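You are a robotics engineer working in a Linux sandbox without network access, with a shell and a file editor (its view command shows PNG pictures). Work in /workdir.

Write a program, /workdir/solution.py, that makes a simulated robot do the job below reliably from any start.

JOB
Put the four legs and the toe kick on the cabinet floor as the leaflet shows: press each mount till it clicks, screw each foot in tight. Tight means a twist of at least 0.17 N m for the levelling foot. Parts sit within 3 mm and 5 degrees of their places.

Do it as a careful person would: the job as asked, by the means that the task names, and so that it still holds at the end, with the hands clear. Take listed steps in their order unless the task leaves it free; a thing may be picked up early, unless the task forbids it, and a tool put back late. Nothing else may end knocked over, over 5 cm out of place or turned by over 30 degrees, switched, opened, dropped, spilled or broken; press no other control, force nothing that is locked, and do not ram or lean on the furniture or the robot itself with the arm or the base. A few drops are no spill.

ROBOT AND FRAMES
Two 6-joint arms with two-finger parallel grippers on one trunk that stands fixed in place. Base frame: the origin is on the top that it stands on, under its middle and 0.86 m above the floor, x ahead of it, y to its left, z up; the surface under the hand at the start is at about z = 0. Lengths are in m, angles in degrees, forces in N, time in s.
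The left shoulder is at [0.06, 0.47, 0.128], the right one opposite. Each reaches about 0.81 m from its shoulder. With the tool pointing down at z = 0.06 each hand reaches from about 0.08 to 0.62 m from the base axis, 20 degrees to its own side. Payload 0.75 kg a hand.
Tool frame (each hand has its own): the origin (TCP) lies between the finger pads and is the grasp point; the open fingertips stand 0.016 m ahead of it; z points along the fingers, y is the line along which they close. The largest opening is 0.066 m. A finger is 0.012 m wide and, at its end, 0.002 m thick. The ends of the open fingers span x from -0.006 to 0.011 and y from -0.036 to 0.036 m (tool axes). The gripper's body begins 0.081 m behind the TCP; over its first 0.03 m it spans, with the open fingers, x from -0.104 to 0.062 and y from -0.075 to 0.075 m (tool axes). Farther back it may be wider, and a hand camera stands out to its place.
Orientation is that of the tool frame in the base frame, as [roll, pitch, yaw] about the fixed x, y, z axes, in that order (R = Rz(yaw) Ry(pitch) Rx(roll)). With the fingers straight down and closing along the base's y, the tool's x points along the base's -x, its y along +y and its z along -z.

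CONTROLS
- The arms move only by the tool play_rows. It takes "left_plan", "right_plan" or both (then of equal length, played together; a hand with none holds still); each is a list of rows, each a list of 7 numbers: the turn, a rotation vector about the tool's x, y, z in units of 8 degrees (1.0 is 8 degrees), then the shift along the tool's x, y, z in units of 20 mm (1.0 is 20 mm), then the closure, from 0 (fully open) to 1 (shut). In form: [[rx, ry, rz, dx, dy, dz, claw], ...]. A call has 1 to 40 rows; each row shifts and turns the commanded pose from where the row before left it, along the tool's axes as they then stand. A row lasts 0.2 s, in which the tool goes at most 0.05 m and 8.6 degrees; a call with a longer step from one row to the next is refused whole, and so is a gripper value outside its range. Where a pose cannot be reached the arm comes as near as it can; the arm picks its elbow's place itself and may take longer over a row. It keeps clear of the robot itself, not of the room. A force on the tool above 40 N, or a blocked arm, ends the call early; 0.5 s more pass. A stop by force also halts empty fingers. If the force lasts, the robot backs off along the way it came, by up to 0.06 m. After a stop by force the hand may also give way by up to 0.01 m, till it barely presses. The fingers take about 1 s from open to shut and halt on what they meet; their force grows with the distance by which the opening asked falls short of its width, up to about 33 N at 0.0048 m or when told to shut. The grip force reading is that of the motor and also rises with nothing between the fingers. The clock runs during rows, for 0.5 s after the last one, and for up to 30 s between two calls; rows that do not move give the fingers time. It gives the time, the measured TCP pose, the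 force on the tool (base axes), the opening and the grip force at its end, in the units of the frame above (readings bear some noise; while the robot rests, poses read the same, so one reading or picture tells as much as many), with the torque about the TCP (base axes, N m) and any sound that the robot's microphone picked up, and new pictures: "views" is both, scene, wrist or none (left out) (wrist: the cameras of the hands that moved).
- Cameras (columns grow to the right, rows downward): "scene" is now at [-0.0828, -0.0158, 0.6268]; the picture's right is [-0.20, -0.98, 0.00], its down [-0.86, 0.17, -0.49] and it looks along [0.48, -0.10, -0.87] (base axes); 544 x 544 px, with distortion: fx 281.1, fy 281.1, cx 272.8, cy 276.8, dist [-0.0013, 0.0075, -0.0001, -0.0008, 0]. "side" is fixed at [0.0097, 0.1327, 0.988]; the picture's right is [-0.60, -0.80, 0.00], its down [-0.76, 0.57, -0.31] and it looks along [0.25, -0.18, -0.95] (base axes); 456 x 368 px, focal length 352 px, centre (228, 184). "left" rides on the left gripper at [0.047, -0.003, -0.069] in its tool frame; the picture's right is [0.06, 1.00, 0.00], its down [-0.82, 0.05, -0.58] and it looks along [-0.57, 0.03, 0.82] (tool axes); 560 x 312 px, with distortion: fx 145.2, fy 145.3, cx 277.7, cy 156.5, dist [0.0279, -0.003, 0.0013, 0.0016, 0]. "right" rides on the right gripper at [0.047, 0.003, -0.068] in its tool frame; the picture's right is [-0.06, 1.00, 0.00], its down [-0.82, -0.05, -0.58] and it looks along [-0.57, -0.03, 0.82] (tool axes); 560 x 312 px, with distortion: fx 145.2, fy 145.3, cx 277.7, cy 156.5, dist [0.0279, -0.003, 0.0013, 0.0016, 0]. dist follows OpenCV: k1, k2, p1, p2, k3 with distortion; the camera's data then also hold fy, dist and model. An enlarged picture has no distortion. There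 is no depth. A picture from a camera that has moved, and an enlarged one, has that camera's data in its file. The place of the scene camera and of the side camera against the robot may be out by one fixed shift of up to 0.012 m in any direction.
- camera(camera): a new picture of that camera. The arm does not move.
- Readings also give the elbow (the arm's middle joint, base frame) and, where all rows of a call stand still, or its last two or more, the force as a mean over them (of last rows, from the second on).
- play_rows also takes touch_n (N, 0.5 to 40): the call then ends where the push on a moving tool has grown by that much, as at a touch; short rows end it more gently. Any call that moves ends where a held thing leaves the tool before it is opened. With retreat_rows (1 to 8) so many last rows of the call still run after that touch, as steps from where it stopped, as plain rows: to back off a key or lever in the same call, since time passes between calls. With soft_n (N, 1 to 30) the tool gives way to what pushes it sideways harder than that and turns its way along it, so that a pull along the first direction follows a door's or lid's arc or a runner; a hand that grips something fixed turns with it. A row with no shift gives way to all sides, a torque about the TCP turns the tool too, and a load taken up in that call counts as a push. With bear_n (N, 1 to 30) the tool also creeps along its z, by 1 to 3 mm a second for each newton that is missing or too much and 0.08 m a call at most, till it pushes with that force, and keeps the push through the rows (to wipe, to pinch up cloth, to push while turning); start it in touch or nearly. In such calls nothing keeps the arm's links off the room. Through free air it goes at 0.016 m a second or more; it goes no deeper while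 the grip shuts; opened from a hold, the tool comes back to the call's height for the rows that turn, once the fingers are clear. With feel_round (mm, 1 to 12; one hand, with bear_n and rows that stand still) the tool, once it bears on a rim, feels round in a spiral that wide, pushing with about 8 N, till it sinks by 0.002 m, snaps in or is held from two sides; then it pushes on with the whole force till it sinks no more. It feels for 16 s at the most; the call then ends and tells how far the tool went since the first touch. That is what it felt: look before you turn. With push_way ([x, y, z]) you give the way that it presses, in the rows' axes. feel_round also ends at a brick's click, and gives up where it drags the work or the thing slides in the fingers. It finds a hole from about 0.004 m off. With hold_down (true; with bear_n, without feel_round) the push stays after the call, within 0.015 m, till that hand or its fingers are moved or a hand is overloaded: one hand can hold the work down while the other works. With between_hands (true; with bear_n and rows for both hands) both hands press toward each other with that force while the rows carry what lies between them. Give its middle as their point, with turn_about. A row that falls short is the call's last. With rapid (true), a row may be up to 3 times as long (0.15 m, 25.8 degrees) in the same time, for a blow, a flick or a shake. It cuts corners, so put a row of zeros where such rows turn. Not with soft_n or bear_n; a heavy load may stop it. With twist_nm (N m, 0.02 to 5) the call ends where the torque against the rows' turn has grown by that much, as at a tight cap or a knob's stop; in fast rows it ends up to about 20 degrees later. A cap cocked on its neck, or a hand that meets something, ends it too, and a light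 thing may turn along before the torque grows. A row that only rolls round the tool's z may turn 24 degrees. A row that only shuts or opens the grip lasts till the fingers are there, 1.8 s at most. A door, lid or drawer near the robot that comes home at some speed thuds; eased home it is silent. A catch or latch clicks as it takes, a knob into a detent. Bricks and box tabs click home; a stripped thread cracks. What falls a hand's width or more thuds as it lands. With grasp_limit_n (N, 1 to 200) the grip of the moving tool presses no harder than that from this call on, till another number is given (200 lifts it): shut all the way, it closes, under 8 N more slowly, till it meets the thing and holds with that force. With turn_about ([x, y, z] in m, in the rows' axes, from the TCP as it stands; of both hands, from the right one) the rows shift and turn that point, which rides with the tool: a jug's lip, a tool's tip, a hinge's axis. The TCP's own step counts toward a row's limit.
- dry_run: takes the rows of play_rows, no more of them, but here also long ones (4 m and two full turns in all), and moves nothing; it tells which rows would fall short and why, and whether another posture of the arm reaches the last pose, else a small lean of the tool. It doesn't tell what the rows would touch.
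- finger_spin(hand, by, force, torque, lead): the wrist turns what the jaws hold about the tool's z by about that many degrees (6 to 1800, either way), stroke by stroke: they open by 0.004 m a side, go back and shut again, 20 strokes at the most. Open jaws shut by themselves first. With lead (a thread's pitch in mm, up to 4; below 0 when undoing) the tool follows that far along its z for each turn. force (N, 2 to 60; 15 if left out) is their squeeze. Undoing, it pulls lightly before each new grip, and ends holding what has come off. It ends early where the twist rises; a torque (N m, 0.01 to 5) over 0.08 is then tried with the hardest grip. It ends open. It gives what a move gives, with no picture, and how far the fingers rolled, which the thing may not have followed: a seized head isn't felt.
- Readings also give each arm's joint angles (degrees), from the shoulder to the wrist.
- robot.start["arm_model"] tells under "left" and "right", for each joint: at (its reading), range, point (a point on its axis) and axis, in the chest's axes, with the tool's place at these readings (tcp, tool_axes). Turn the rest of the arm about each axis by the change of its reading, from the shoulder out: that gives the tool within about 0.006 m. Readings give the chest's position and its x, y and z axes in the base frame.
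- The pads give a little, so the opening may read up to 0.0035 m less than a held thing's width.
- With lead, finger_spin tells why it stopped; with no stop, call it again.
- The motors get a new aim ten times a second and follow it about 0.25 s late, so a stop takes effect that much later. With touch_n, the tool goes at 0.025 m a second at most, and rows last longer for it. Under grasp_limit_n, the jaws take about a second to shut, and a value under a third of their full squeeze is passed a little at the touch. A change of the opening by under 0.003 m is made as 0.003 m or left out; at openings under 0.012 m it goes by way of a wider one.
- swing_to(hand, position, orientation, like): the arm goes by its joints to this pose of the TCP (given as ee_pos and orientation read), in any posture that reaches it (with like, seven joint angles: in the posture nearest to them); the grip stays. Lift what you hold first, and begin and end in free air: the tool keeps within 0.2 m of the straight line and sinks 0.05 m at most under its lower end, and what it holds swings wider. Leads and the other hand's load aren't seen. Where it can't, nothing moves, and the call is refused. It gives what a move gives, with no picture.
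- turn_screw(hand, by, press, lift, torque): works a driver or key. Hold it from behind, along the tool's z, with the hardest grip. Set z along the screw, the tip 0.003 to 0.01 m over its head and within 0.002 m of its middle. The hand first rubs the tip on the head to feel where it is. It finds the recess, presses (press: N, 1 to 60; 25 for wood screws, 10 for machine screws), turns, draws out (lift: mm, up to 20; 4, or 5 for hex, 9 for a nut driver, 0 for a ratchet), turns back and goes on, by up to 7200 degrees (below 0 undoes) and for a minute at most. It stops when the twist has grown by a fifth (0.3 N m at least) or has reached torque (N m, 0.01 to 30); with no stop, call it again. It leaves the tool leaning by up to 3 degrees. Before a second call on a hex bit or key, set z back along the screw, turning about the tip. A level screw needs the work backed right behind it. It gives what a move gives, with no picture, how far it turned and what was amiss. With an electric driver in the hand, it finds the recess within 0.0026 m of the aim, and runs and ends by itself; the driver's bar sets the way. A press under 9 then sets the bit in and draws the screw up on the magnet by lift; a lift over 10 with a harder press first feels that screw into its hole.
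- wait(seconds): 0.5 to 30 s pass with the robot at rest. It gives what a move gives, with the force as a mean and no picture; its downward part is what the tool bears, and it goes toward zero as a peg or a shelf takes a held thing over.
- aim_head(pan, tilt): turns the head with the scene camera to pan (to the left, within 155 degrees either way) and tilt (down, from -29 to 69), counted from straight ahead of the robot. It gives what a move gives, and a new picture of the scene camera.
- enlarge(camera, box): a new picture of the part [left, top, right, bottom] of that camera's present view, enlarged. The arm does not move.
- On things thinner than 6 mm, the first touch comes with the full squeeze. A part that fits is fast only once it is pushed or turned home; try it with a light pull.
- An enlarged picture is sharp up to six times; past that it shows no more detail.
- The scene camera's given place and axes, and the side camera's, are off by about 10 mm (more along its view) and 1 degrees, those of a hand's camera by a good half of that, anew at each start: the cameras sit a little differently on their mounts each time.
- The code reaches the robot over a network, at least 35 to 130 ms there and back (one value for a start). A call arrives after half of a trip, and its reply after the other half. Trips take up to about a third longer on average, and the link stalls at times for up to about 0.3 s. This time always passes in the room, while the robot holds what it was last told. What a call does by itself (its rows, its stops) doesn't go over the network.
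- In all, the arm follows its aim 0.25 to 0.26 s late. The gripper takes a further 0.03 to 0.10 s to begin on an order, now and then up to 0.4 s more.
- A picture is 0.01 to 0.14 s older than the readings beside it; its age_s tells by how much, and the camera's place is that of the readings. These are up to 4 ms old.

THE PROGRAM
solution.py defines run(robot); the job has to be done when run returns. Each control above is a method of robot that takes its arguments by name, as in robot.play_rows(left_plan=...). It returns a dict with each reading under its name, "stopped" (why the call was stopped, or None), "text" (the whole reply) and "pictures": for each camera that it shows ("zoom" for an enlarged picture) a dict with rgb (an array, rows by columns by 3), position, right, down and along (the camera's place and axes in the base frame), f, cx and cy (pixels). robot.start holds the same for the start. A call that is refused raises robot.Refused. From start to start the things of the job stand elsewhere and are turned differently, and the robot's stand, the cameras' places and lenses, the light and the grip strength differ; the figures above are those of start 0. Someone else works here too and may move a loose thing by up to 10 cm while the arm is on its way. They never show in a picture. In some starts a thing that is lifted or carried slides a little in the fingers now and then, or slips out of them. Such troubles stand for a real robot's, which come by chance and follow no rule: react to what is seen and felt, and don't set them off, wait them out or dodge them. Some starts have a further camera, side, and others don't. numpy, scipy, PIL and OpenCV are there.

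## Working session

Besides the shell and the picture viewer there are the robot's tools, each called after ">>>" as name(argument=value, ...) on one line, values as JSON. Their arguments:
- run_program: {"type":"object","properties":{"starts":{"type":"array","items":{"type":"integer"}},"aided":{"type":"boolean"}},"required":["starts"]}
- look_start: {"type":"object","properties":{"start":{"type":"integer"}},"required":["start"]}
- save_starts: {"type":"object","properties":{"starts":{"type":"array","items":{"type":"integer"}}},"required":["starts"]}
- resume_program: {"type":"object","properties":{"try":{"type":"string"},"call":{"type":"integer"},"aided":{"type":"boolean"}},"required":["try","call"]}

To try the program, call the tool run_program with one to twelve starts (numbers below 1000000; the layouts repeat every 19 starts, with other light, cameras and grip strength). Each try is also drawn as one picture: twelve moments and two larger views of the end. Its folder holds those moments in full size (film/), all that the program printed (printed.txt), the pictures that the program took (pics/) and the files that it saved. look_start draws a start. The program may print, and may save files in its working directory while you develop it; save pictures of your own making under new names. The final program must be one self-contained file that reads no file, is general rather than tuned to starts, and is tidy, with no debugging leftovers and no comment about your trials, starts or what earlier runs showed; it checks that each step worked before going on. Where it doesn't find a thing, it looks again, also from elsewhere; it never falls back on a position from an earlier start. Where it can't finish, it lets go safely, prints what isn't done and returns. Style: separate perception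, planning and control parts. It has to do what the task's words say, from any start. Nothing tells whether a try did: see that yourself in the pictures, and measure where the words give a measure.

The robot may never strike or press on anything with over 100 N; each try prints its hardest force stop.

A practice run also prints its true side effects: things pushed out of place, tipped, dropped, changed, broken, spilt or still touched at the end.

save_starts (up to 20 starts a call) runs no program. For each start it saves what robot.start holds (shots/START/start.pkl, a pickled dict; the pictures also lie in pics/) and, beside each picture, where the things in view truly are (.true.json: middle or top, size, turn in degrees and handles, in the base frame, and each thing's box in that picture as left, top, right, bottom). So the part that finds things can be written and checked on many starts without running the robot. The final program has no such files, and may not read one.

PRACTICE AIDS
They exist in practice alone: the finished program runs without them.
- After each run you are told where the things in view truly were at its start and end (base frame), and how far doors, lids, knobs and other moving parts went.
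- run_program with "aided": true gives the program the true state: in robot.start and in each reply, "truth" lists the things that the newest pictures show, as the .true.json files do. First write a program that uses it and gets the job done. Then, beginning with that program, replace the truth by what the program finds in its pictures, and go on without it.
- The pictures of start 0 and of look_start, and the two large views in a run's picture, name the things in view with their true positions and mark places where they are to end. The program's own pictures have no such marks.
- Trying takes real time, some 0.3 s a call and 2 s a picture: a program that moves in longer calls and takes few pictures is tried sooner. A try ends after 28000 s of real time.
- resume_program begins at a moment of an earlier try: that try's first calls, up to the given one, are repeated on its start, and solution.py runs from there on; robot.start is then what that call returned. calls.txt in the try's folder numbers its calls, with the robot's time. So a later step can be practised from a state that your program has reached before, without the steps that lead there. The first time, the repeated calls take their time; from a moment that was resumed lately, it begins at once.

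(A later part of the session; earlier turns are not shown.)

View /workdir/runs/002_start1/pics/000_scene.png

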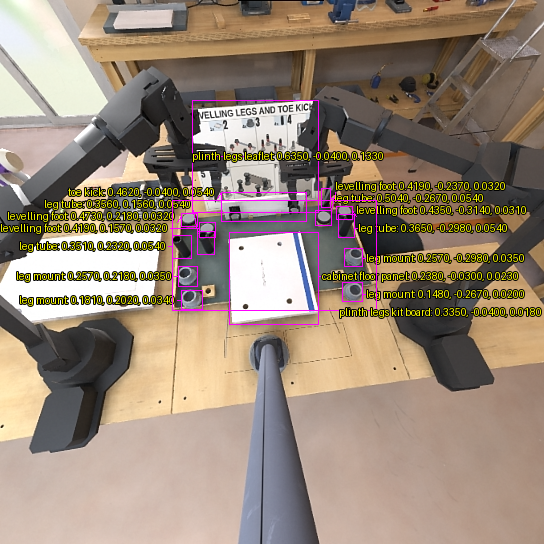

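```bash
cd /workdir; cat > lst.py <<'E'
import json,glob,pickle
for s in range(19):
    T={}
    for f in glob.glob(f'shots/{s}/pics/*.true.json'):
        for t in json.load(open(f))['things']:
            T[(t['name'],tuple(t['centre']))]=t
    d=pickle.load(open(f'shots/{s}/start.pkl','rb'))
    print('== start',s,d['left_ee_pos'],d['right_ee_pos'],d['head pan, tilt'],d['arm_model']['left']['point'][1],d['arm_model']['right']['point'][1], d['pictures']['scene']['position'], d['chest position'])
    for k in sorted(T):
        t=T[k]; print('  ',t['name'],t['centre'],t['size'],t['yaw'],t['tilt'],t['foot_top_z'],{a:b for a,b in t.items() if a not in('name','centre','size','yaw','tilt','foot_top_z','box')} or '')
E
python3 lst.py | head -230
```

```text
== start 0 [0.2878, 0.0157, 0.2242] [0.3094, -0.2822, 0.3223] [-11.5, 60.9] [0.06, 0.47, 0.0] [0.06, -0.47, 0.0] [-0.0828 -0.0158  0.6268] [0.0, -0.0001, 0.1281]
   cabinet floor panel [0.291, -0.09, 0.023] [0.28, 0.24, 0.018] -90.0 0 [0.014, 0.032] 
   leg mount [0.15, 0.121, 0.027] [0.056, 0.056, 0.039] -136.0 50 [-0.016, 0.069] 
   leg mount [0.203, -0.287, 0.035] [0.056, 0.056, 0.039] -90.0 0 [0.015, 0.054] 
   leg mount [0.205, -0.364, 0.034] [0.056, 0.056, 0.039] 117.0 27 [-0.001, 0.069] 
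   leg mount [0.277, 0.193, 0.036] [0.056, 0.056, 0.039] -88.0 3 [0.015, 0.057] 
   leg tube [0.258, 0.117, 0.054] [0.03, 0.03, 0.08] -136.0 0 [0.014, 0.094] 
   leg tube [0.28, -0.284, 0.054] [0.03, 0.03, 0.08] -117.0 0 [0.014, 0.094] 
   leg tube [0.341, -0.283, 0.054] [0.03, 0.03, 0.08] -33.0 0 [0.014, 0.094] 
   leg tube [0.36, 0.101, 0.054] [0.03, 0.03, 0.08] 120.0 0 [0.014, 0.094] 
   levelling foot [0.409, 0.187, 0.03] [0.052, 0.052, 0.032] 35.0 0 [0.014, 0.046] 
   levelling foot [0.419, -0.287, 0.032] [0.052, 0.052, 0.032] -90.0 0 [0.016, 0.048] 
   levelling foot [0.419, 0.107, 0.032] [0.052, 0.052, 0.032] -90.0 0 [0.016, 0.048] 
   levelling foot [0.473, -0.348, 0.032] [0.052, 0.052, 0.032] -90.0 0 [0.016, 0.048] 
   plinth legs kit board [0.335, -0.09, 0.018] [0.6, 0.34, 0.036] -90.0 0 [0.0, 0.036] 
   plinth legs leaflet [0.623, -0.094, 0.133] [0.42, 0.193, 0.265] -92.0 0 [0.0, 0.265] 
   toe kick [0.463, -0.09, 0.054] [0.28, 0.057, 0.08] -90.0 0 [0.014, 0.094] 
== start 1 [0.3331, 0.1173, 0.2614] [0.3212, -0.1443, 0.227] [-7.3, 62.6] [0.06, 0.47, 0.0] [0.06, -0.47, 0.0] [-0.0846 -0.0096  0.6244] [-0.0001, -0.0002, 0.1283]
   cabinet floor panel [0.238, -0.03, 0.023] [0.28, 0.24, 0.018] -180.0 0 [0.014, 0.032] 
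   leg mount [0.148, -0.267, 0.02] [0.056, 0.056, 0.039] -155.0 8 [-0.005, 0.045] 
   leg mount [0.181, 0.202, 0.034] [0.056, 0.056, 0.039] -2.0 2 [0.013, 0.054] 
   leg mount [0.257, -0.298, 0.035] [0.056, 0.056, 0.039] -90.0 0 [0.015, 0.054] 
   leg mount [0.257, 0.218, 0.035] [0.056, 0.056, 0.039] -90.0 0 [0.015, 0.054] 
   leg tube [0.351, 0.232, 0.054] [0.03, 0.03, 0.08] 145.0 0 [0.014, 0.094] 
   leg tube [0.356, 0.156, 0.054] [0.03, 0.03, 0.08] -106.0 0 [0.014, 0.094] 
   leg tube [0.365, -0.298, 0.054] [0.03, 0.03, 0.08] -90.0 0 [0.014, 0.094] 
   leg tube [0.504, -0.267, 0.054] [0.03, 0.03, 0.08] -150.0 0 [0.014, 0.094] 
   levelling foot [0.419, -0.237, 0.032] [0.052, 0.052, 0.032] -90.0 0 [0.016, 0.048] 
   levelling foot [0.419, 0.157, 0.032] [0.052, 0.052, 0.032] -90.0 0 [0.016, 0.048] 
   levelling foot [0.435, -0.314, 0.031] [0.052, 0.052, 0.032] -96.0 4 [0.013, 0.049] 
   levelling foot [0.473, 0.218, 0.032] [0.052, 0.052, 0.032] -90.0 0 [0.016, 0.048] 
   plinth legs kit board [0.335, -0.04, 0.018] [0.6, 0.34, 0.036] -90.0 0 [0.0, 0.036] 
   plinth legs leaflet [0.635, -0.04, 0.133] [0.42, 0.193, 0.265] -90.0 0 [0.0, 0.265] 
   toe kick [0.462, -0.04, 0.054] [0.28, 0.057, 0.08] -90.0 0 [0.014, 0.094] 
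== start 2 [0.3278, 0.1323, 0.2262] [0.2933, -0.1976, 0.2932] [-2.9, 55.1] [0.06, 0.47, 0.0] [0.06, -0.47, 0.0] [-0.0726 -0.0045  0.6352] [-0.0001, -0.0002, 0.128]
   cabinet floor panel [0.341, -0.04, 0.023] [0.28, 0.24, 0.018] -90.0 0 [0.014, 0.032] 
   leg mount [0.197, 0.159, 0.02] [0.056, 0.056, 0.039] 99.0 27 [-0.012, 0.052] 
   leg mount [0.221, -0.286, 0.034] [0.056, 0.056, 0.039] -142.0 0 [0.014, 0.053] 
   leg mount [0.294, 0.279, 0.024] [0.056, 0.056, 0.039] -168.0 39 [-0.013, 0.061] 
   leg mount [0.361, -0.307, 0.034] [0.056, 0.056, 0.039] -60.0 27 [-0.001, 0.069] 
   leg tube [0.361, -0.237, 0.054] [0.03, 0.03, 0.08] -90.0 0 [0.014, 0.094] 
   leg tube [0.38, 0.222, 0.054] [0.03, 0.03, 0.08] -171.0 0 [0.014, 0.094] 
   leg tube [0.386, 0.158, 0.054] [0.03, 0.03, 0.08] 119.0 0 [0.014, 0.094] 
   leg tube [0.443, -0.303, 0.054] [0.03, 0.03, 0.08] -66.0 0 [0.014, 0.094] 
   levelling foot [0.3, 0.187, 0.03] [0.052, 0.052, 0.032] -105.0 0 [0.014, 0.046] 
   levelling foot [0.469, -0.237, 0.032] [0.052, 0.052, 0.032] -90.0 0 [0.016, 0.048] 
   levelling foot [0.523, -0.298, 0.032] [0.052, 0.052, 0.032] -90.0 0 [0.016, 0.048] 
   levelling foot [0.523, 0.218, 0.032] [0.052, 0.052, 0.032] -90.0 0 [0.016, 0.048] 
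   plinth legs kit board [0.385, -0.04, 0.018] [0.6, 0.34, 0.036] -90.0 0 [0.0, 0.036] 
   plinth legs leaflet [0.679, -0.001, 0.133] [0.42, 0.193, 0.265] -91.0 0 [0.0, 0.265] 
   toe kick [0.512, -0.04, 0.054] [0.28, 0.057, 0.08] -90.0 0 [0.014, 0.094] 
== start 3 [0.4234, 0.3231, 0.2261] [0.3467, -0.0604, 0.2248] [15.1, 57.4] [0.06, 0.47, 0.0] [0.06, -0.47, 0.0] [-0.0787  0.022   0.6318] [-0.0, -0.0001, 0.128]
   cabinet floor panel [0.291, 0.06, 0.023] [0.28, 0.24, 0.018] -90.0 0 [0.014, 0.032] 
   cup hinge [0.57, 0.435, 0.022] [0.058, 0.04, 0.036] -95.0 0 [0.004, 0.04] 
   leg mount [0.147, -0.19, 0.02] [0.056, 0.056, 0.039] -104.0 8 [-0.004, 0.044] 
   leg mount [0.17, 0.29, 0.034] [0.056, 0.056, 0.039] -55.0 2 [0.013, 0.054] 
   leg mount [0.257, -0.198, 0.035] [0.056, 0.056, 0.039] -90.0 0 [0.015, 0.054] 
   leg mount [0.293, 0.251, 0.034] [0.056, 0.056, 0.039] 1.0 0 [0.014, 0.053] 
   leg tube [0.266, -0.121, 0.054] [0.03, 0.03, 0.08] 114.0 0 [0.014, 0.094] 
   leg tube [0.323, 0.334, 0.054] [0.03, 0.03, 0.08] -80.0 0 [0.014, 0.094] 
   leg tube [0.359, -0.179, 0.054] [0.03, 0.03, 0.08] -54.0 0 [0.014, 0.094] 
   leg tube [0.478, 0.264, 0.054] [0.03, 0.03, 0.08] -90.0 0 [0.014, 0.094] 
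   levelling foot [0.419, -0.137, 0.032] [0.052, 0.052, 0.032] -90.0 0 [0.016, 0.048] 
   levelling foot [0.419, 0.257, 0.032] [0.052, 0.052, 0.032] -90.0 0 [0.016, 0.048] 
   levelling foot [0.473, 0.318, 0.032] [0.052, 0.052, 0.032] -90.0 0 [0.016, 0.048] 
   levelling foot [0.519, -0.195, 0.021] [0.052, 0.052, 0.032] -155.0 65 [-0.013, 0.056] 
   plinth legs kit board [0.335, 0.06, 0.018] [0.6, 0.34, 0.036] -90.0 0 [0.0, 0.036] 
   toe kick [0.462, 0.06, 0.054] [0.28, 0.057, 0.08] -90.0 0 [0.014, 0.094] 
== start 4 [0.3333, 0.1158, 0.2255] [0.3247, -0.1355, 0.2262] [-4.1, 63.2] [0.06, 0.47, 0.0] [0.06, -0.47, 0.0] [-0.0852 -0.0054  0.6237] [0.0002, -0.0001, 0.1281]
   cabinet floor panel [0.291, 0.01, 0.023] [0.28, 0.24, 0.018] -90.0 0 [0.014, 0.032] 
   leg mount [0.15, 0.216, 0.02] [0.056, 0.056, 0.039] 49.0 9 [-0.005, 0.046] 
   leg mount [0.167, -0.253, 0.034] [0.056, 0.056, 0.039] 147.0 0 [0.014, 0.053] 
   leg mount [0.257, -0.248, 0.035] [0.056, 0.056, 0.039] -90.0 0 [0.015, 0.054] 
   leg mount [0.257, 0.268, 0.035] [0.056, 0.056, 0.039] -90.0 0 [0.015, 0.054] 
   leg tube [0.268, 0.183, 0.054] [0.03, 0.03, 0.08] 70.0 0 [0.014, 0.094] 
   leg tube [0.318, 0.242, 0.054] [0.03, 0.03, 0.08] -175.0 0 [0.014, 0.094] 
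   leg tube [0.33, -0.207, 0.054] [0.03, 0.03, 0.08] -113.0 0 [0.014, 0.094] 
   leg tube [0.386, -0.255, 0.054] [0.03, 0.03, 0.08] 100.0 0 [0.014, 0.094] 
   levelling foot [0.419, -0.187, 0.032] [0.052, 0.052, 0.032] -90.0 0 [0.016, 0.048] 
   levelling foot [0.419, 0.207, 0.032] [0.052, 0.052, 0.032] -90.0 0 [0.016, 0.048] 
   levelling foot [0.465, 0.33, 0.017] [0.052, 0.052, 0.032] 128.0 49 [-0.015, 0.049] 
   levelling foot [0.473, -0.248, 0.032] [0.052, 0.052, 0.032] -90.0 0 [0.016, 0.048] 
   plinth legs kit board [0.335, 0.01, 0.018] [0.6, 0.34, 0.036] -90.0 0 [0.0, 0.036] 
   plinth legs leaflet [0.633, -0.014, 0.133] [0.42, 0.193, 0.265] -91.0 0 [0.0, 0.265] 
   toe kick [0.462, 0.01, 0.054] [0.28, 0.057, 0.08] -90.0 0 [0.014, 0.094] 
== start 5 [0.3193, 0.1506, 0.2278] [0.3326, -0.1153, 0.2272] [8.0, 54.7] [0.06, 0.47, 0.0] [0.06, -0.47, 0.0] [-0.0728  0.0122  0.6359] [0.0001, 0.0, 0.1278]
   cabinet floor panel [0.228, 0.022, 0.023] [0.28, 0.24, 0.018] 81.0 0 [0.014, 0.032] 
   leg mount [0.17, 0.238, 0.034] [0.056, 0.056, 0.039] -69.0 3 [0.012, 0.055] 
   leg mount [0.186, -0.179, 0.035] [0.056, 0.056, 0.039] -92.0 0 [0.015, 0.054] 
   leg mount [0.238, -0.242, 0.035] [0.056, 0.056, 0.039] -92.0 0 [0.015, 0.054] 
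   leg mount [0.258, 0.274, 0.035] [0.056, 0.056, 0.039] -92.0 0 [0.015, 0.054] 
   leg tube [0.317, -0.259, 0.054] [0.03, 0.03, 0.08] -91.0 0 [0.014, 0.094] 
   leg tube [0.325, -0.192, 0.054] [0.03, 0.03, 0.08] -40.0 0 [0.014, 0.094] 
   leg tube [0.34, 0.224, 0.054] [0.03, 0.03, 0.08] 113.0 0 [0.014, 0.094] 
   leg tube [0.366, 0.27, 0.054] [0.03, 0.03, 0.08] -92.0 0 [0.014, 0.094] 
   levelling foot [0.402, -0.187, 0.032] [0.052, 0.052, 0.032] -92.0 0 [0.016, 0.048] 
   levelling foot [0.418, 0.207, 0.032] [0.052, 0.052, 0.032] -92.0 0 [0.016, 0.048] 
   levelling foot [0.454, -0.25, 0.032] [0.052, 0.052, 0.032] -92.0 0 [0.016, 0.048] 
   levelling foot [0.474, 0.265, 0.032] [0.052, 0.052, 0.032] -92.0 0 [0.016, 0.048] 
   plinth legs kit board [0.326, 0.013, 0.018] [0.6, 0.34, 0.036] -92.0 0 [0.0, 0.036] 
   plinth legs leaflet [0.635, 0.01, 0.133] [0.42, 0.193, 0.265] -90.0 0 [0.0, 0.265] 
   toe kick [0.453, 0.008, 0.054] [0.28, 0.057, 0.08] -92.0 0 [0.014, 0.094] 
== start 6 [0.3198, 0.1509, 0.2539] [0.3107, -0.1672, 0.2684] [0.0, 57.7] [0.06, 0.47, 0.0] [0.06, -0.47, 0.0] [-0.0763 -0.      0.6313] [0.0, -0.0001, 0.1279]
   cabinet floor panel [0.279, 0.008, 0.023] [0.28, 0.24, 0.018] -92.0 0 [0.014, 0.032] 
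   leg mount [0.155, -0.253, 0.034] [0.056, 0.056, 0.039] -100.0 27 [0.002, 0.066] 
   leg mount [0.224, 0.205, 0.034] [0.056, 0.056, 0.039] 82.0 4 [0.012, 0.056] 
   leg mount [0.271, 0.291, 0.036] [0.056, 0.056, 0.039] -19.0 3 [0.015, 0.057] 
   leg mount [0.28, -0.257, 0.034] [0.056, 0.056, 0.039] 50.0 27 [0.002, 0.066] 
   leg tube [0.281, -0.172, 0.054] [0.03, 0.03, 0.08] -8.0 0 [0.014, 0.094] 
   leg tube [0.323, 0.184, 0.054] [0.03, 0.03, 0.08] 103.0 0 [0.014, 0.094] 
   leg tube [0.345, -0.253, 0.054] [0.03, 0.03, 0.08] -92.0 0 [0.014, 0.094] 
   leg tube [0.388, 0.249, 0.054] [0.03, 0.03, 0.08] 139.0 0 [0.014, 0.094] 
   levelling foot [0.401, -0.193, 0.032] [0.052, 0.052, 0.032] -92.0 0 [0.016, 0.048] 
   levelling foot [0.452, 0.338, 0.017] [0.052, 0.052, 0.032] -4.0 50 [-0.021, 0.055] 
   levelling foot [0.457, 0.221, 0.031] [0.052, 0.052, 0.032] -14.0 4 [0.013, 0.049] 
   levelling foot [0.506, -0.282, 0.017] [0.052, 0.052, 0.032] 16.0 50 [-0.021, 0.055] 
   plinth legs kit board [0.323, 0.006, 0.018] [0.6, 0.34, 0.036] -92.0 0 [0.0, 0.036] 
   plinth legs leaflet [0.624, 0.01, 0.133] [0.42, 0.193, 0.265] -90.0 0 [0.0, 0.265] 
   toe kick [0.45, 0.002, 0.054] [0.28, 0.057, 0.08] -92.0 0 [0.014, 0.094] 
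== start 7 [0.3219, 0.1448, 0.226] [0.317, -0.1549, 0.2654] [2.6, 53.5] [0.06, 0.47, 0.0] [0.06, -0.47, 0.0] [-0.0704  0.0041  0.6376] [-0.0001, -0.0, 0.1277]
   cabinet floor panel [0.345, 0.016, 0.023] [0.28, 0.24, 0.018] -92.0 0 [0.014, 0.032] 
   leg mount [0.195, -0.204, 0.02] [0.056, 0.056, 0.039] 71.0 9 [-0.004, 0.045] 
   leg mount [0.257, 0.292, 0.034] [0.056, 0.056, 0.039] -9.0 27 [0.002, 0.066] 
   leg mount [0.263, 0.216, 0.035] [0.056, 0.056, 0.039] -92.0 0 [0.015, 0.054] 
   leg mount [0.302, -0.24, 0.035] [0.056, 0.056, 0.039] -92.0 0 [0.015, 0.054] 
   leg tube [0.31, -0.166, 0.054] [0.03, 0.03, 0.08] 167.0 0 [0.014, 0.094] 
   leg tube [0.37, 0.273, 0.054] [0.03, 0.03, 0.08] -151.0 0 [0.014, 0.094] 
   leg tube [0.372, -0.178, 0.054] [0.03, 0.03, 0.08] 87.0 0 [0.014, 0.094] 
   leg tube [0.427, 0.272, 0.054] [0.03, 0.03, 0.08] -92.0 0 [0.014, 0.094] 
   levelling foot [0.444, 0.211, 0.031] [0.052, 0.052, 0.032] -75.0 4 [0.012, 0.049] 
   levelling foot [0.477, -0.265, 0.031] [0.052, 0.052, 0.032] 7.0 4 [0.013, 0.048] 
   levelling foot [0.535, 0.268, 0.032] [0.052, 0.052, 0.032] -92.0 0 [0.016, 0.048] 
   levelling foot [0.536, -0.175, 0.03] [0.052, 0.052, 0.032] -76.0 0 [0.014, 0.046] 
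   plinth legs kit board [0.388, 0.015, 0.018] [0.6, 0.34, 0.036] -92.0 0 [0.0, 0.036] 
   plinth legs leaflet [0.685, 0.01, 0.133] [0.42, 0.193, 0.265] -90.0 0 [0.0, 0.265] 
   toe kick [0.516, 0.011, 0.054] [0.28, 0.057, 0.08] -92.0 0 [0.014, 0.094] 
== start 8 [0.3619, 0.2083, 0.2264] [0.346, -0.0616, 0.2253] [7.4, 62.6] [0.06, 0.47, 0.0] [0.06, -0.47, 0.0] [-0.0846  0.0098  0.6245] [-0.0, 0.0, 0.128]
   cabinet floor panel [0.283, 0.06, 0.023] [0.28, 0.24, 0.018] -91.0 0 [0.014, 0.032] 
   leg mount [0.158, -0.179, 0.034] [0.056, 0.056, 0.039] 156.0 0 [0.014, 0.053] 
   leg mount [0.2, 0.258, 0.035] [0.056, 0.056, 0.039] -91.0 0 [0.015, 0.054] 
   leg mount [0.244, -0.198, 0.035] [0.056, 0.056, 0.039] -91.0 0 [0.015, 0.054] 
   leg mount [0.255, 0.318, 0.035] [0.056, 0.056, 0.039] -91.0 0 [0.015, 0.054] 
   leg tube [0.268, -0.116, 0.054] [0.03, 0.03, 0.08] 175.0 0 [0.014, 0.094] 
   leg tube [0.337, -0.123, 0.054] [0.03, 0.03, 0.08] 48.0 0 [0.014, 0.094] 
   leg tube [0.339, 0.246, 0.054] [0.03, 0.03, 0.08] 85.0 0 [0.014, 0.094] 
   leg tube [0.357, 0.334, 0.054] [0.03, 0.03, 0.08] -172.0 0 [0.014, 0.094] 
   levelling foot [0.385, -0.198, 0.03] [0.052, 0.052, 0.032] -86.0 0 [0.014, 0.046] 
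   levelling foot [0.415, 0.254, 0.032] [0.052, 0.052, 0.032] -91.0 0 [0.016, 0.048] 
   levelling foot [0.488, -0.203, 0.031] [0.052, 0.052, 0.032] -7.0 4 [0.013, 0.049] 
   levelling foot [0.498, 0.325, 0.032] [0.052, 0.052, 0.032] -158.0 1 [0.016, 0.048] 
   plinth legs kit board [0.327, 0.059, 0.018] [0.6, 0.34, 0.036] -91.0 0 [0.0, 0.036] 
   plinth legs leaflet [0.635, 0.06, 0.133] [0.42, 0.193, 0.265] -90.0 0 [0.0, 0.265] 
   toe kick [0.455, 0.056, 0.054] [0.28, 0.057, 0.08] -91.0 0 [0.014, 0.094] 
== start 9 [0.3107, 0.1686, 0.251] [0.3411, -0.083, 0.226] [6.4, 56.7] [0.06, 0.47, 0.0] [0.06, -0.47, 0.0] [-0.0753  0.0094  0.6329] [-0.0001, -0.0001, 0.1281]
   cabinet floor panel [0.216, 0.028, 0.023] [0.28, 0.24, 0.018] 178.0 0 [0.014, 0.032] 
   leg mount [0.218, -0.19, 0.034] [0.056, 0.056, 0.039] -54.0 0 [0.014, 0.053] 
   leg mount [0.26, 0.206, 0.034] [0.056, 0.056, 0.039] 71.0 0 [0.014, 0.053] 
   leg mount [0.351, 0.335, 0.034] [0.056, 0.056, 0.039] -119.0 27 [-0.001, 0.07] 
   leg mount [0.406, -0.207, 0.034] [0.056, 0.056, 0.039] -80.0 27 [0.002, 0.066] 
   leg tube [0.412, 0.035, 0.054] [0.03, 0.03, 0.08] 11.0 0 [0.014, 0.094] 
   leg tube [0.441, 0.111, 0.054] [0.03, 0.03, 0.08] 173.0 0 [0.014, 0.094] 
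   leg tube [0.515, -0.135, 0.054] [0.03, 0.03, 0.08] -48.0 0 [0.014, 0.094] 
   leg tube [0.584, 0.24, 0.042] [0.03, 0.03, 0.08] -68.0 41 [-0.002, 0.085] 
   levelling foot [0.424, -0.112, 0.03] [0.052, 0.052, 0.032] 31.0 0 [0.014, 0.046] 
   levelling foot [0.436, 0.248, 0.031] [0.052, 0.052, 0.032] -107.0 5 [0.012, 0.049] 
   levelling foot [0.499, 0.386, 0.017] [0.052, 0.052, 0.032] 138.0 50 [-0.021, 0.055] 
   levelling foot [0.523, -0.198, 0.032] [0.052, 0.052, 0.032] -90.0 0 [0.016, 0.048] 
   plinth legs kit board [0.385, 0.06, 0.018] [0.6, 0.34, 0.036] -90.0 0 [0.0, 0.036] 
   plinth legs leaflet [0.685, 0.06, 0.133] [0.42, 0.193, 0.265] -90.0 0 [0.0, 0.265] 
   toe kick [0.512, 0.06, 0.054] [0.28, 0.057, 0.08] -90.0 0 [0.014, 0.094] 
== start 10 [0.3282, 0.13, 0.2268] [0.3365, -0.1019, 0.2267] [6.7, 56.2] [0.06, 0.47, 0.0] [0.06, -0.47, 0.0] [-0.0747  0.01    0.6337] [0.0002, 0.0, 0.1278]
   cabinet floor panel [0.273, 0.06, 0.023] [0.28, 0.24, 0.018] 90.0 0 [0.014, 0.032] 
   leg mount [0.173, -0.118, 0.026] [0.056, 0.056, 0.039] 118.0 110 [-0.018, 0.069] 
   leg mount [0.19, 0.241, 0.02] [0.056, 0.056, 0.039] 97.0 27 [-0.012, 0.052] 
   leg mount [0.307, -0.198, 0.035] [0.056, 0.056, 0.039] -90.0 0 [0.015, 0.054] 
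   leg mount [0.322, 0.343, 0.036] [0.056, 0.056, 0.039] 126.0 3 [0.014, 0.058] 
   leg tube [0.219, -0.21, 0.054] [0.03, 0.03, 0.08] -136.0 0 [0.014, 0.094] 
   leg tube [0.381, -0.137, 0.054] [0.03, 0.03, 0.08] 99.0 0 [0.014, 0.094] 
   leg tube [0.431, 0.09, 0.054] [0.03, 0.03, 0.08] 158.0 0 [0.014, 0.094] 
   leg tube [0.453, 0.009, 0.054] [0.03, 0.03, 0.08] 107.0 0 [0.014, 0.094] 
   levelling foot [0.469, -0.137, 0.032] [0.052, 0.052, 0.032] -90.0 0 [0.016, 0.048] 
   levelling foot [0.469, 0.257, 0.032] [0.052, 0.052, 0.032] -90.0 0 [0.016, 0.048] 
   levelling foot [0.523, -0.198, 0.032] [0.052, 0.052, 0.032] -90.0 0 [0.016, 0.048] 
   levelling foot [0.569, 0.312, 0.023] [0.052, 0.052, 0.032] -115.0 72 [-0.016, 0.062] 
   plinth legs kit board [0.385, 0.06, 0.018] [0.6, 0.34, 0.036] -90.0 0 [0.0, 0.036] 
   plinth legs leaflet [0.678, 0.052, 0.133] [0.42, 0.193, 0.265] -91.0 0 [0.0, 0.265] 
   toe kick [0.512, 0.06, 0.054] [0.28, 0.057, 0.08] -90.0 0 [0.014, 0.094] 
== start 11 [0.2948, 0.1963, 0.2677] [0.336, -0.1017, 0.2253] [-0.5, 53.0] [0.06, 0.47, 0.0] [0.06, -0.47, 0.0] [-0.0697 -0.0008  0.6385] [0.0, -0.0, 0.128]
   cabinet floor panel [0.291, 0.06, 0.023] [0.28, 0.24, 0.018] -90.0 0 [0.014, 0.032] 
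   leg mount [0.171, 0.257, 0.034] [0.056, 0.056, 0.039] -13.0 3 [0.013, 0.055] 
   leg mount [0.191, -0.257, 0.024] [0.056, 0.056, 0.039] -153.0 40 [-0.016, 0.064] 
   leg mount [0.203, -0.137, 0.035] [0.056, 0.056, 0.039] -90.0 0 [0.015, 0.054] 
   leg mount [0.257, 0.318, 0.035] [0.056, 0.056, 0.039] -90.0 0 [0.015, 0.054] 
   leg tube [0.297, 0.234, 0.054] [0.03, 0.03, 0.08] -9.0 0 [0.014, 0.094] 
   leg tube [0.342, 0.32, 0.054] [0.03, 0.03, 0.08] -77.0 0 [0.014, 0.094] 
   leg tube [0.364, -0.138, 0.054] [0.03, 0.03, 0.08] -1.0 0 [0.014, 0.094] 
   leg tube [0.402, -0.204, 0.054] [0.03, 0.03, 0.08] -52.0 0 [0.014, 0.094] 
   levelling foot [0.419, -0.137, 0.032] [0.052, 0.052, 0.032] -90.0 0 [0.016, 0.048] 
   levelling foot [0.419, 0.257, 0.032] [0.052, 0.052, 0.032] -90.0 0 [0.016, 0.048] 
   levelling foot [0.473, -0.198, 0.032] [0.052, 0.052, 0.032] -90.0 0 [0.016, 0.048] 
   levelling foot [0.473, 0.318, 0.032] [0.052, 0.052, 0.032] -90.0 0 [0.016, 0.048] 
   plinth legs kit board [0.335, 0.06, 0.018] [0.6, 0.34, 0.036] -90.0 0 [0.0, 0.036] 
   plinth legs leaflet [0.621, 0.054, 0.133] [0.42, 0.193, 0.265] -90.0 0 [0.0, 0.265] 
   toe kick [0.462, 0.06, 0.054] [0.28, 0.057, 0.08] -90.0 0 [0.014, 0.094] 
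== start 12 [0.3216, 0.1464, 0.2266] [0.2745, -0.0864, 0.2759] [3.7, 53.8] [0.06, 0.47, 0.0] [0.06, -0.47, 0.0] [-0.0709  0.0058  0.6372] [-0.0001, 0.0001, 0.1281]
   cabinet floor panel [0.287, 0.014, 0.023] [0.28, 0.24, 0.018] -91.0 0 [0.014, 0.032] 
   leg mount [0.146, 0.26, 0.02] [0.056, 0.056, 0.039] -117.0 27 [-0.015, 0.055] 
   leg mount [0.161, -0.236, 0.034] [0.056, 0.056, 0.039] 94.0 0 [0.014, 0.053] 
   leg mount [0.25, -0.243, 0.035] [0.056, 0.056, 0.039] -91.0 0 [0.015, 0.054] 
   leg mount [0.279, 0.221, 0.034] [0.056, 0.056, 0.039] -24.0 0 [0.014, 0.053] 
   leg tube [0.232, -0.18, 0.054] [0.03, 0.03, 0.08] 44.0 0 [0.014, 0.094] 
   leg tube [0.35, 0.263, 0.054] [0.03, 0.03, 0.08] -147.0 0 [0.014, 0.094] 
   leg tube [0.485, 0.195, 0.054] [0.03, 0.03, 0.08] 31.0 0 [0.014, 0.094] 
   leg tube [0.496, -0.184, 0.054] [0.03, 0.03, 0.08] 99.0 0 [0.014, 0.094] 
   levelling foot [0.412, -0.184, 0.032] [0.052, 0.052, 0.032] -91.0 0 [0.016, 0.048] 
   levelling foot [0.417, 0.21, 0.032] [0.052, 0.052, 0.032] -91.0 0 [0.016, 0.048] 
   levelling foot [0.472, 0.27, 0.032] [0.052, 0.052, 0.032] -91.0 0 [0.016, 0.048] 
   levelling foot [0.512, -0.252, 0.022] [0.052, 0.052, 0.032] -87.0 67 [-0.013, 0.056] 
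   plinth legs kit board [0.331, 0.014, 0.018] [0.6, 0.34, 0.036] -91.0 0 [0.0, 0.036] 
   plinth legs leaflet [0.633, 0.04, 0.133] [0.42, 0.193, 0.265] -91.0 0 [0.0, 0.265] 
   toe kick [0.458, 0.012, 0.054] [0.28, 0.057, 0.08] -91.0 0 [0.014, 0.094] 
== start 13 [0.3248, 0.1382, 0.226] [0.3316, -0.1175, 0.2258] [3.3, 56.1] [0.06, 0.47, 0.0] [0.06, -0.47, 0.0] [-0.0741  0.005   0.6337] [0.0001, 0.0002, 0.1281]
   cabinet floor panel [0.291, 0.01, 0.023] [0.28, 0.24, 0.018] -90.0 0 [0.014, 0.032] 
   leg mount [0.184, 0.327, 0.025] [0.056, 0.056, 0.039] 138.0 40 [-0.016, 0.065] 
   leg mount [0.236, -0.208, 0.035] [0.056, 0.056, 0.039] 58.0 0 [0.015, 0.054] 
   leg mount [0.284, 0.292, 0.036] [0.056, 0.056, 0.039] 99.0 3 [0.015, 0.057] 
   leg mount [0.362, -0.261, 0.034] [0.056, 0.056, 0.039] -79.0 27 [0.002, 0.066] 
   leg tube [0.119, -0.254, 0.015] [0.03, 0.03, 0.08] 95.0 90 [-0.006, 0.036] 
   leg tube [0.357, -0.193, 0.054] [0.03, 0.03, 0.08] -73.0 0 [0.014, 0.094] 
   leg tube [0.361, 0.198, 0.054] [0.03, 0.03, 0.08] -88.0 0 [0.014, 0.094] Exception ignored on flushing sys.stdout:
BrokenPipeError: [Errno 32] Broken pipe
```

```bash
cd /workdir; mkdir -p view; python3 -c "
from PIL import Image
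ims=[Image.open(f'shots/{s}/pics/000_scene.png').crop((100,40,460,380)).resize((504,476),Image.LANCZOS) for s in range(19)]
for k in range(2):
    W=Image.new('RGB',(504*4,476*3))
    for i,im in enumerate(ims[k*12:k*12+12]): W.paste(im,((i%4)*504,(i//4)*476))
    W.save(f'view/all{k}.png')
"
```

```text
(no output)
```

```bash
cd /workdir; python3 lst.py | tail -n +231
```

```text
   leg tube [0.4, 0.273, 0.054] [0.03, 0.03, 0.08] -108.0 0 [0.014, 0.094] 
   levelling foot [0.419, -0.187, 0.032] [0.052, 0.052, 0.032] -90.0 0 [0.016, 0.048] 
   levelling foot [0.419, 0.207, 0.032] [0.052, 0.052, 0.032] -90.0 0 [0.016, 0.048] 
   levelling foot [0.441, -0.271, 0.031] [0.052, 0.052, 0.032] 19.0 5 [0.012, 0.049] 
   levelling foot [0.494, 0.213, 0.03] [0.052, 0.052, 0.032] -75.0 0 [0.014, 0.046] 
   plinth legs kit board [0.335, 0.01, 0.018] [0.6, 0.34, 0.036] -90.0 0 [0.0, 0.036] 
   plinth legs leaflet [0.635, 0.01, 0.133] [0.42, 0.193, 0.265] -90.0 0 [0.0, 0.265] 
   toe kick [0.459, 0.019, 0.054] [0.28, 0.057, 0.08] 89.0 0 [0.014, 0.094] 
== start 14 [0.3148, 0.1604, 0.2262] [0.3351, -0.1053, 0.2257] [-5.3, 55.0] [0.06, 0.47, 0.0] [0.06, -0.47, 0.0] [-0.0726 -0.0081  0.6354] [0.0, -0.0, 0.1281]
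   cabinet floor panel [0.295, 0.009, 0.023] [0.28, 0.24, 0.018] -90.0 0 [0.014, 0.032] 
   leg mount [0.155, 0.236, 0.026] [0.056, 0.056, 0.039] 137.0 45 [-0.016, 0.067] 
   leg mount [0.206, -0.188, 0.035] [0.056, 0.056, 0.039] -90.0 0 [0.015, 0.054] 
   leg mount [0.263, 0.267, 0.035] [0.056, 0.056, 0.039] -90.0 0 [0.015, 0.054] 
   leg mount [0.302, -0.19, 0.034] [0.056, 0.056, 0.039] -135.0 0 [0.014, 0.053] 
   leg tube [0.347, -0.264, 0.054] [0.03, 0.03, 0.08] 147.0 0 [0.014, 0.094] 
   leg tube [0.355, 0.209, 0.054] [0.03, 0.03, 0.08] 173.0 0 [0.014, 0.094] 
   leg tube [0.355, 0.282, 0.054] [0.03, 0.03, 0.08] -138.0 0 [0.014, 0.094] 
   leg tube [0.407, -0.249, 0.054] [0.03, 0.03, 0.08] -160.0 0 [0.014, 0.094] 
   levelling foot [0.422, -0.189, 0.032] [0.052, 0.052, 0.032] -90.0 0 [0.016, 0.048] 
   levelling foot [0.425, 0.205, 0.032] [0.052, 0.052, 0.032] -90.0 0 [0.016, 0.048] 
   levelling foot [0.479, 0.265, 0.032] [0.052, 0.052, 0.032] -90.0 0 [0.016, 0.048] 
   levelling foot [0.503, -0.265, 0.031] [0.052, 0.052, 0.032] 95.0 6 [0.012, 0.05] 
   plinth legs kit board [0.339, 0.008, 0.018] [0.6, 0.34, 0.036] -90.0 0 [0.0, 0.036] 
   plinth legs leaflet [0.635, 0.01, 0.133] [0.42, 0.193, 0.265] -90.0 0 [0.0, 0.265] 
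   toe kick [0.467, 0.007, 0.054] [0.28, 0.057, 0.08] -90.0 0 [0.014, 0.094] 
== start 15 [0.3358, 0.1062, 0.2255] [0.3123, -0.1636, 0.2266] [-2.6, 65.5] [0.06, 0.47, 0.0] [0.06, -0.47, 0.0] [-0.0888 -0.0033  0.6208] [0.0001, -0.0001, 0.128]
   cabinet floor panel [0.291, -0.04, 0.023] [0.28, 0.24, 0.018] -90.0 0 [0.014, 0.032] 
   leg mount [0.146, 0.192, 0.02] [0.056, 0.056, 0.039] -155.0 7 [-0.004, 0.044] 
   leg mount [0.18, -0.281, 0.034] [0.056, 0.056, 0.039] -178.0 2 [0.013, 0.054] 
   leg mount [0.257, -0.298, 0.035] [0.056, 0.056, 0.039] -90.0 0 [0.015, 0.054] 
   leg mount [0.276, 0.295, 0.02] [0.056, 0.056, 0.039] -69.0 27 [-0.012, 0.052] 
   leg tube [0.287, 0.152, 0.054] [0.03, 0.03, 0.08] 133.0 0 [0.014, 0.094] 
   leg tube [0.318, -0.313, 0.054] [0.03, 0.03, 0.08] -117.0 0 [0.014, 0.094] 
   leg tube [0.365, 0.218, 0.054] [0.03, 0.03, 0.08] -90.0 0 [0.014, 0.094] 
   leg tube [0.486, -0.239, 0.054] [0.03, 0.03, 0.08] -74.0 0 [0.014, 0.094] 
   levelling foot [0.419, -0.237, 0.032] [0.052, 0.052, 0.032] -90.0 0 [0.016, 0.048] 
   levelling foot [0.419, 0.157, 0.032] [0.052, 0.052, 0.032] -90.0 0 [0.016, 0.048] 
   levelling foot [0.491, -0.324, 0.033] [0.052, 0.052, 0.032] -30.0 3 [0.016, 0.051] 
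   levelling foot [0.519, 0.215, 0.023] [0.052, 0.052, 0.032] 145.0 74 [-0.01, 0.057] 
   plinth legs kit board [0.335, -0.04, 0.018] [0.6, 0.34, 0.036] -90.0 0 [0.0, 0.036] 
   plinth legs leaflet [0.635, -0.04, 0.133] [0.42, 0.193, 0.265] -90.0 0 [0.0, 0.265] 
   toe kick [0.462, -0.04, 0.054] [0.28, 0.057, 0.08] -90.0 0 [0.014, 0.094] 
== start 16 [0.3168, 0.1566, 0.2264] [0.3397, -0.0893, 0.2251] [4.8, 60.6] [0.06, 0.47, 0.0] [0.06, -0.47, 0.0] [-0.081   0.0066  0.6273] [-0.0, -0.0001, 0.1281]
   cabinet floor panel [0.323, 0.039, 0.023] [0.28, 0.24, 0.018] -91.0 0 [0.014, 0.032] 
   leg mount [0.22, 0.36, 0.024] [0.056, 0.056, 0.039] -172.0 38 [-0.012, 0.059] 
   leg mount [0.232, -0.156, 0.035] [0.056, 0.056, 0.039] -91.0 0 [0.015, 0.054] 
   leg mount [0.274, 0.263, 0.035] [0.056, 0.056, 0.039] 147.0 0 [0.015, 0.054] 
   leg mount [0.329, -0.22, 0.034] [0.056, 0.056, 0.039] 99.0 2 [0.013, 0.054] 
   leg tube [0.201, 0.236, 0.054] [0.03, 0.03, 0.08] 160.0 0 [0.014, 0.094] 
   leg tube [0.375, -0.141, 0.054] [0.03, 0.03, 0.08] -123.0 0 [0.014, 0.094] 
   leg tube [0.408, -0.216, 0.054] [0.03, 0.03, 0.08] -169.0 0 [0.014, 0.094] 
   leg tube [0.513, 0.246, 0.054] [0.03, 0.03, 0.08] -102.0 0 [0.014, 0.094] 
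   levelling foot [0.448, -0.16, 0.032] [0.052, 0.052, 0.032] -91.0 0 [0.016, 0.048] 
   levelling foot [0.454, 0.234, 0.032] [0.052, 0.052, 0.032] -91.0 0 [0.016, 0.048] 
   levelling foot [0.466, 0.309, 0.03] [0.052, 0.052, 0.032] -85.0 0 [0.014, 0.046] 
   levelling foot [0.515, -0.189, 0.031] [0.052, 0.052, 0.032] 2.0 5 [0.012, 0.049] 
   plinth legs kit board [0.367, 0.039, 0.018] [0.6, 0.34, 0.036] -91.0 0 [0.0, 0.036] 
   plinth legs leaflet [0.668, 0.08, 0.133] [0.42, 0.193, 0.265] -87.0 0 [0.0, 0.265] 
   toe kick [0.495, 0.037, 0.054] [0.28, 0.057, 0.08] -91.0 0 [0.014, 0.094] 
== start 17 [0.3447, 0.0756, 0.2251] [0.3548, -0.308, 0.2278] [-7.3, 58.9] [0.06, 0.47, 0.0] [0.06, -0.47, 0.0] [-0.0788 -0.0104  0.6297] [0.0, -0.0, 0.128]
   cabinet floor panel [0.341, -0.09, 0.023] [0.28, 0.24, 0.018] -90.0 0 [0.014, 0.032] 
   leg mount [0.2, -0.296, 0.027] [0.056, 0.056, 0.039] 44.0 53 [-0.015, 0.07] 
   leg mount [0.253, 0.107, 0.035] [0.056, 0.056, 0.039] -90.0 0 [0.015, 0.054] 
   leg mount [0.32, -0.319, 0.034] [0.056, 0.056, 0.039] 67.0 4 [0.012, 0.056] 
   leg mount [0.321, 0.193, 0.036] [0.056, 0.056, 0.039] -173.0 3 [0.015, 0.057] 
   leg tube [0.349, 0.096, 0.054] [0.03, 0.03, 0.08] 56.0 0 [0.014, 0.094] 
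   leg tube [0.396, -0.291, 0.054] [0.03, 0.03, 0.08] 105.0 0 [0.014, 0.094] 
   leg tube [0.415, -0.348, 0.054] [0.03, 0.03, 0.08] -90.0 0 [0.014, 0.094] 
   leg tube [0.529, 0.117, 0.054] [0.03, 0.03, 0.08] 114.0 0 [0.014, 0.094] 
   levelling foot [0.469, -0.287, 0.032] [0.052, 0.052, 0.032] -90.0 0 [0.016, 0.048] 
   levelling foot [0.469, 0.107, 0.032] [0.052, 0.052, 0.032] -90.0 0 [0.016, 0.048] 
   levelling foot [0.48, 0.19, 0.03] [0.052, 0.052, 0.032] -84.0 0 [0.014, 0.046] 
   levelling foot [0.552, -0.354, 0.031] [0.052, 0.052, 0.032] 128.0 7 [0.01, 0.051] 
   plinth legs kit board [0.385, -0.09, 0.018] [0.6, 0.34, 0.036] -90.0 0 [0.0, 0.036] 
   plinth legs leaflet [0.671, -0.075, 0.133] [0.42, 0.193, 0.265] -90.0 0 [0.0, 0.265] 
   toe kick [0.512, -0.09, 0.054] [0.28, 0.057, 0.08] -90.0 0 [0.014, 0.094] 
== start 18 [0.4134, 0.3024, 0.2265] [0.3475, -0.0501, 0.2248] [6.2, 50.3] [0.06, 0.47, 0.0] [0.06, -0.47, 0.0] [-0.0665  0.0101  0.6428] [-0.0002, 0.0001, 0.128]
   cabinet floor panel [0.338, 0.07, 0.023] [0.28, 0.24, 0.018] -89.0 0 [0.014, 0.032] 
   cup hinge [0.62, 0.435, 0.022] [0.058, 0.04, 0.036] -95.0 0 [0.004, 0.04] 
   leg mount [0.183, -0.118, 0.025] [0.056, 0.056, 0.039] 50.0 111 [-0.018, 0.068] 
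   leg mount [0.247, 0.265, 0.035] [0.056, 0.056, 0.039] -89.0 0 [0.015, 0.054] 
   leg mount [0.267, 0.349, 0.036] [0.056, 0.056, 0.039] -97.0 3 [0.015, 0.057] 
   leg mount [0.308, -0.189, 0.035] [0.056, 0.056, 0.039] -89.0 0 [0.015, 0.054] 
   leg tube [0.348, 0.297, 0.054] [0.03, 0.03, 0.08] 174.0 0 [0.014, 0.094] 
   leg tube [0.361, -0.127, 0.054] [0.03, 0.03, 0.08] -89.0 0 [0.014, 0.094] 
   leg tube [0.385, -0.178, 0.054] [0.03, 0.03, 0.08] 123.0 0 [0.014, 0.094] 
   leg tube [0.398, 0.337, 0.054] [0.03, 0.03, 0.08] 86.0 0 [0.014, 0.094] 
   levelling foot [0.463, 0.269, 0.032] [0.052, 0.052, 0.032] -89.0 0 [0.016, 0.048] 
   levelling foot [0.512, 0.357, 0.033] [0.052, 0.052, 0.032] -81.0 2 [0.016, 0.05] 
   levelling foot [0.524, -0.185, 0.032] [0.052, 0.052, 0.032] -89.0 0 [0.016, 0.048] 
   levelling foot [0.538, -0.114, 0.03] [0.052, 0.052, 0.032] 101.0 0 [0.014, 0.046] 
   plinth legs kit board [0.382, 0.071, 0.018] [0.6, 0.34, 0.036] -89.0 0 [0.0, 0.036] 
   toe kick [0.51, 0.073, 0.054] [0.28, 0.057, 0.08] -89.0 0 [0.014, 0.094] 
```

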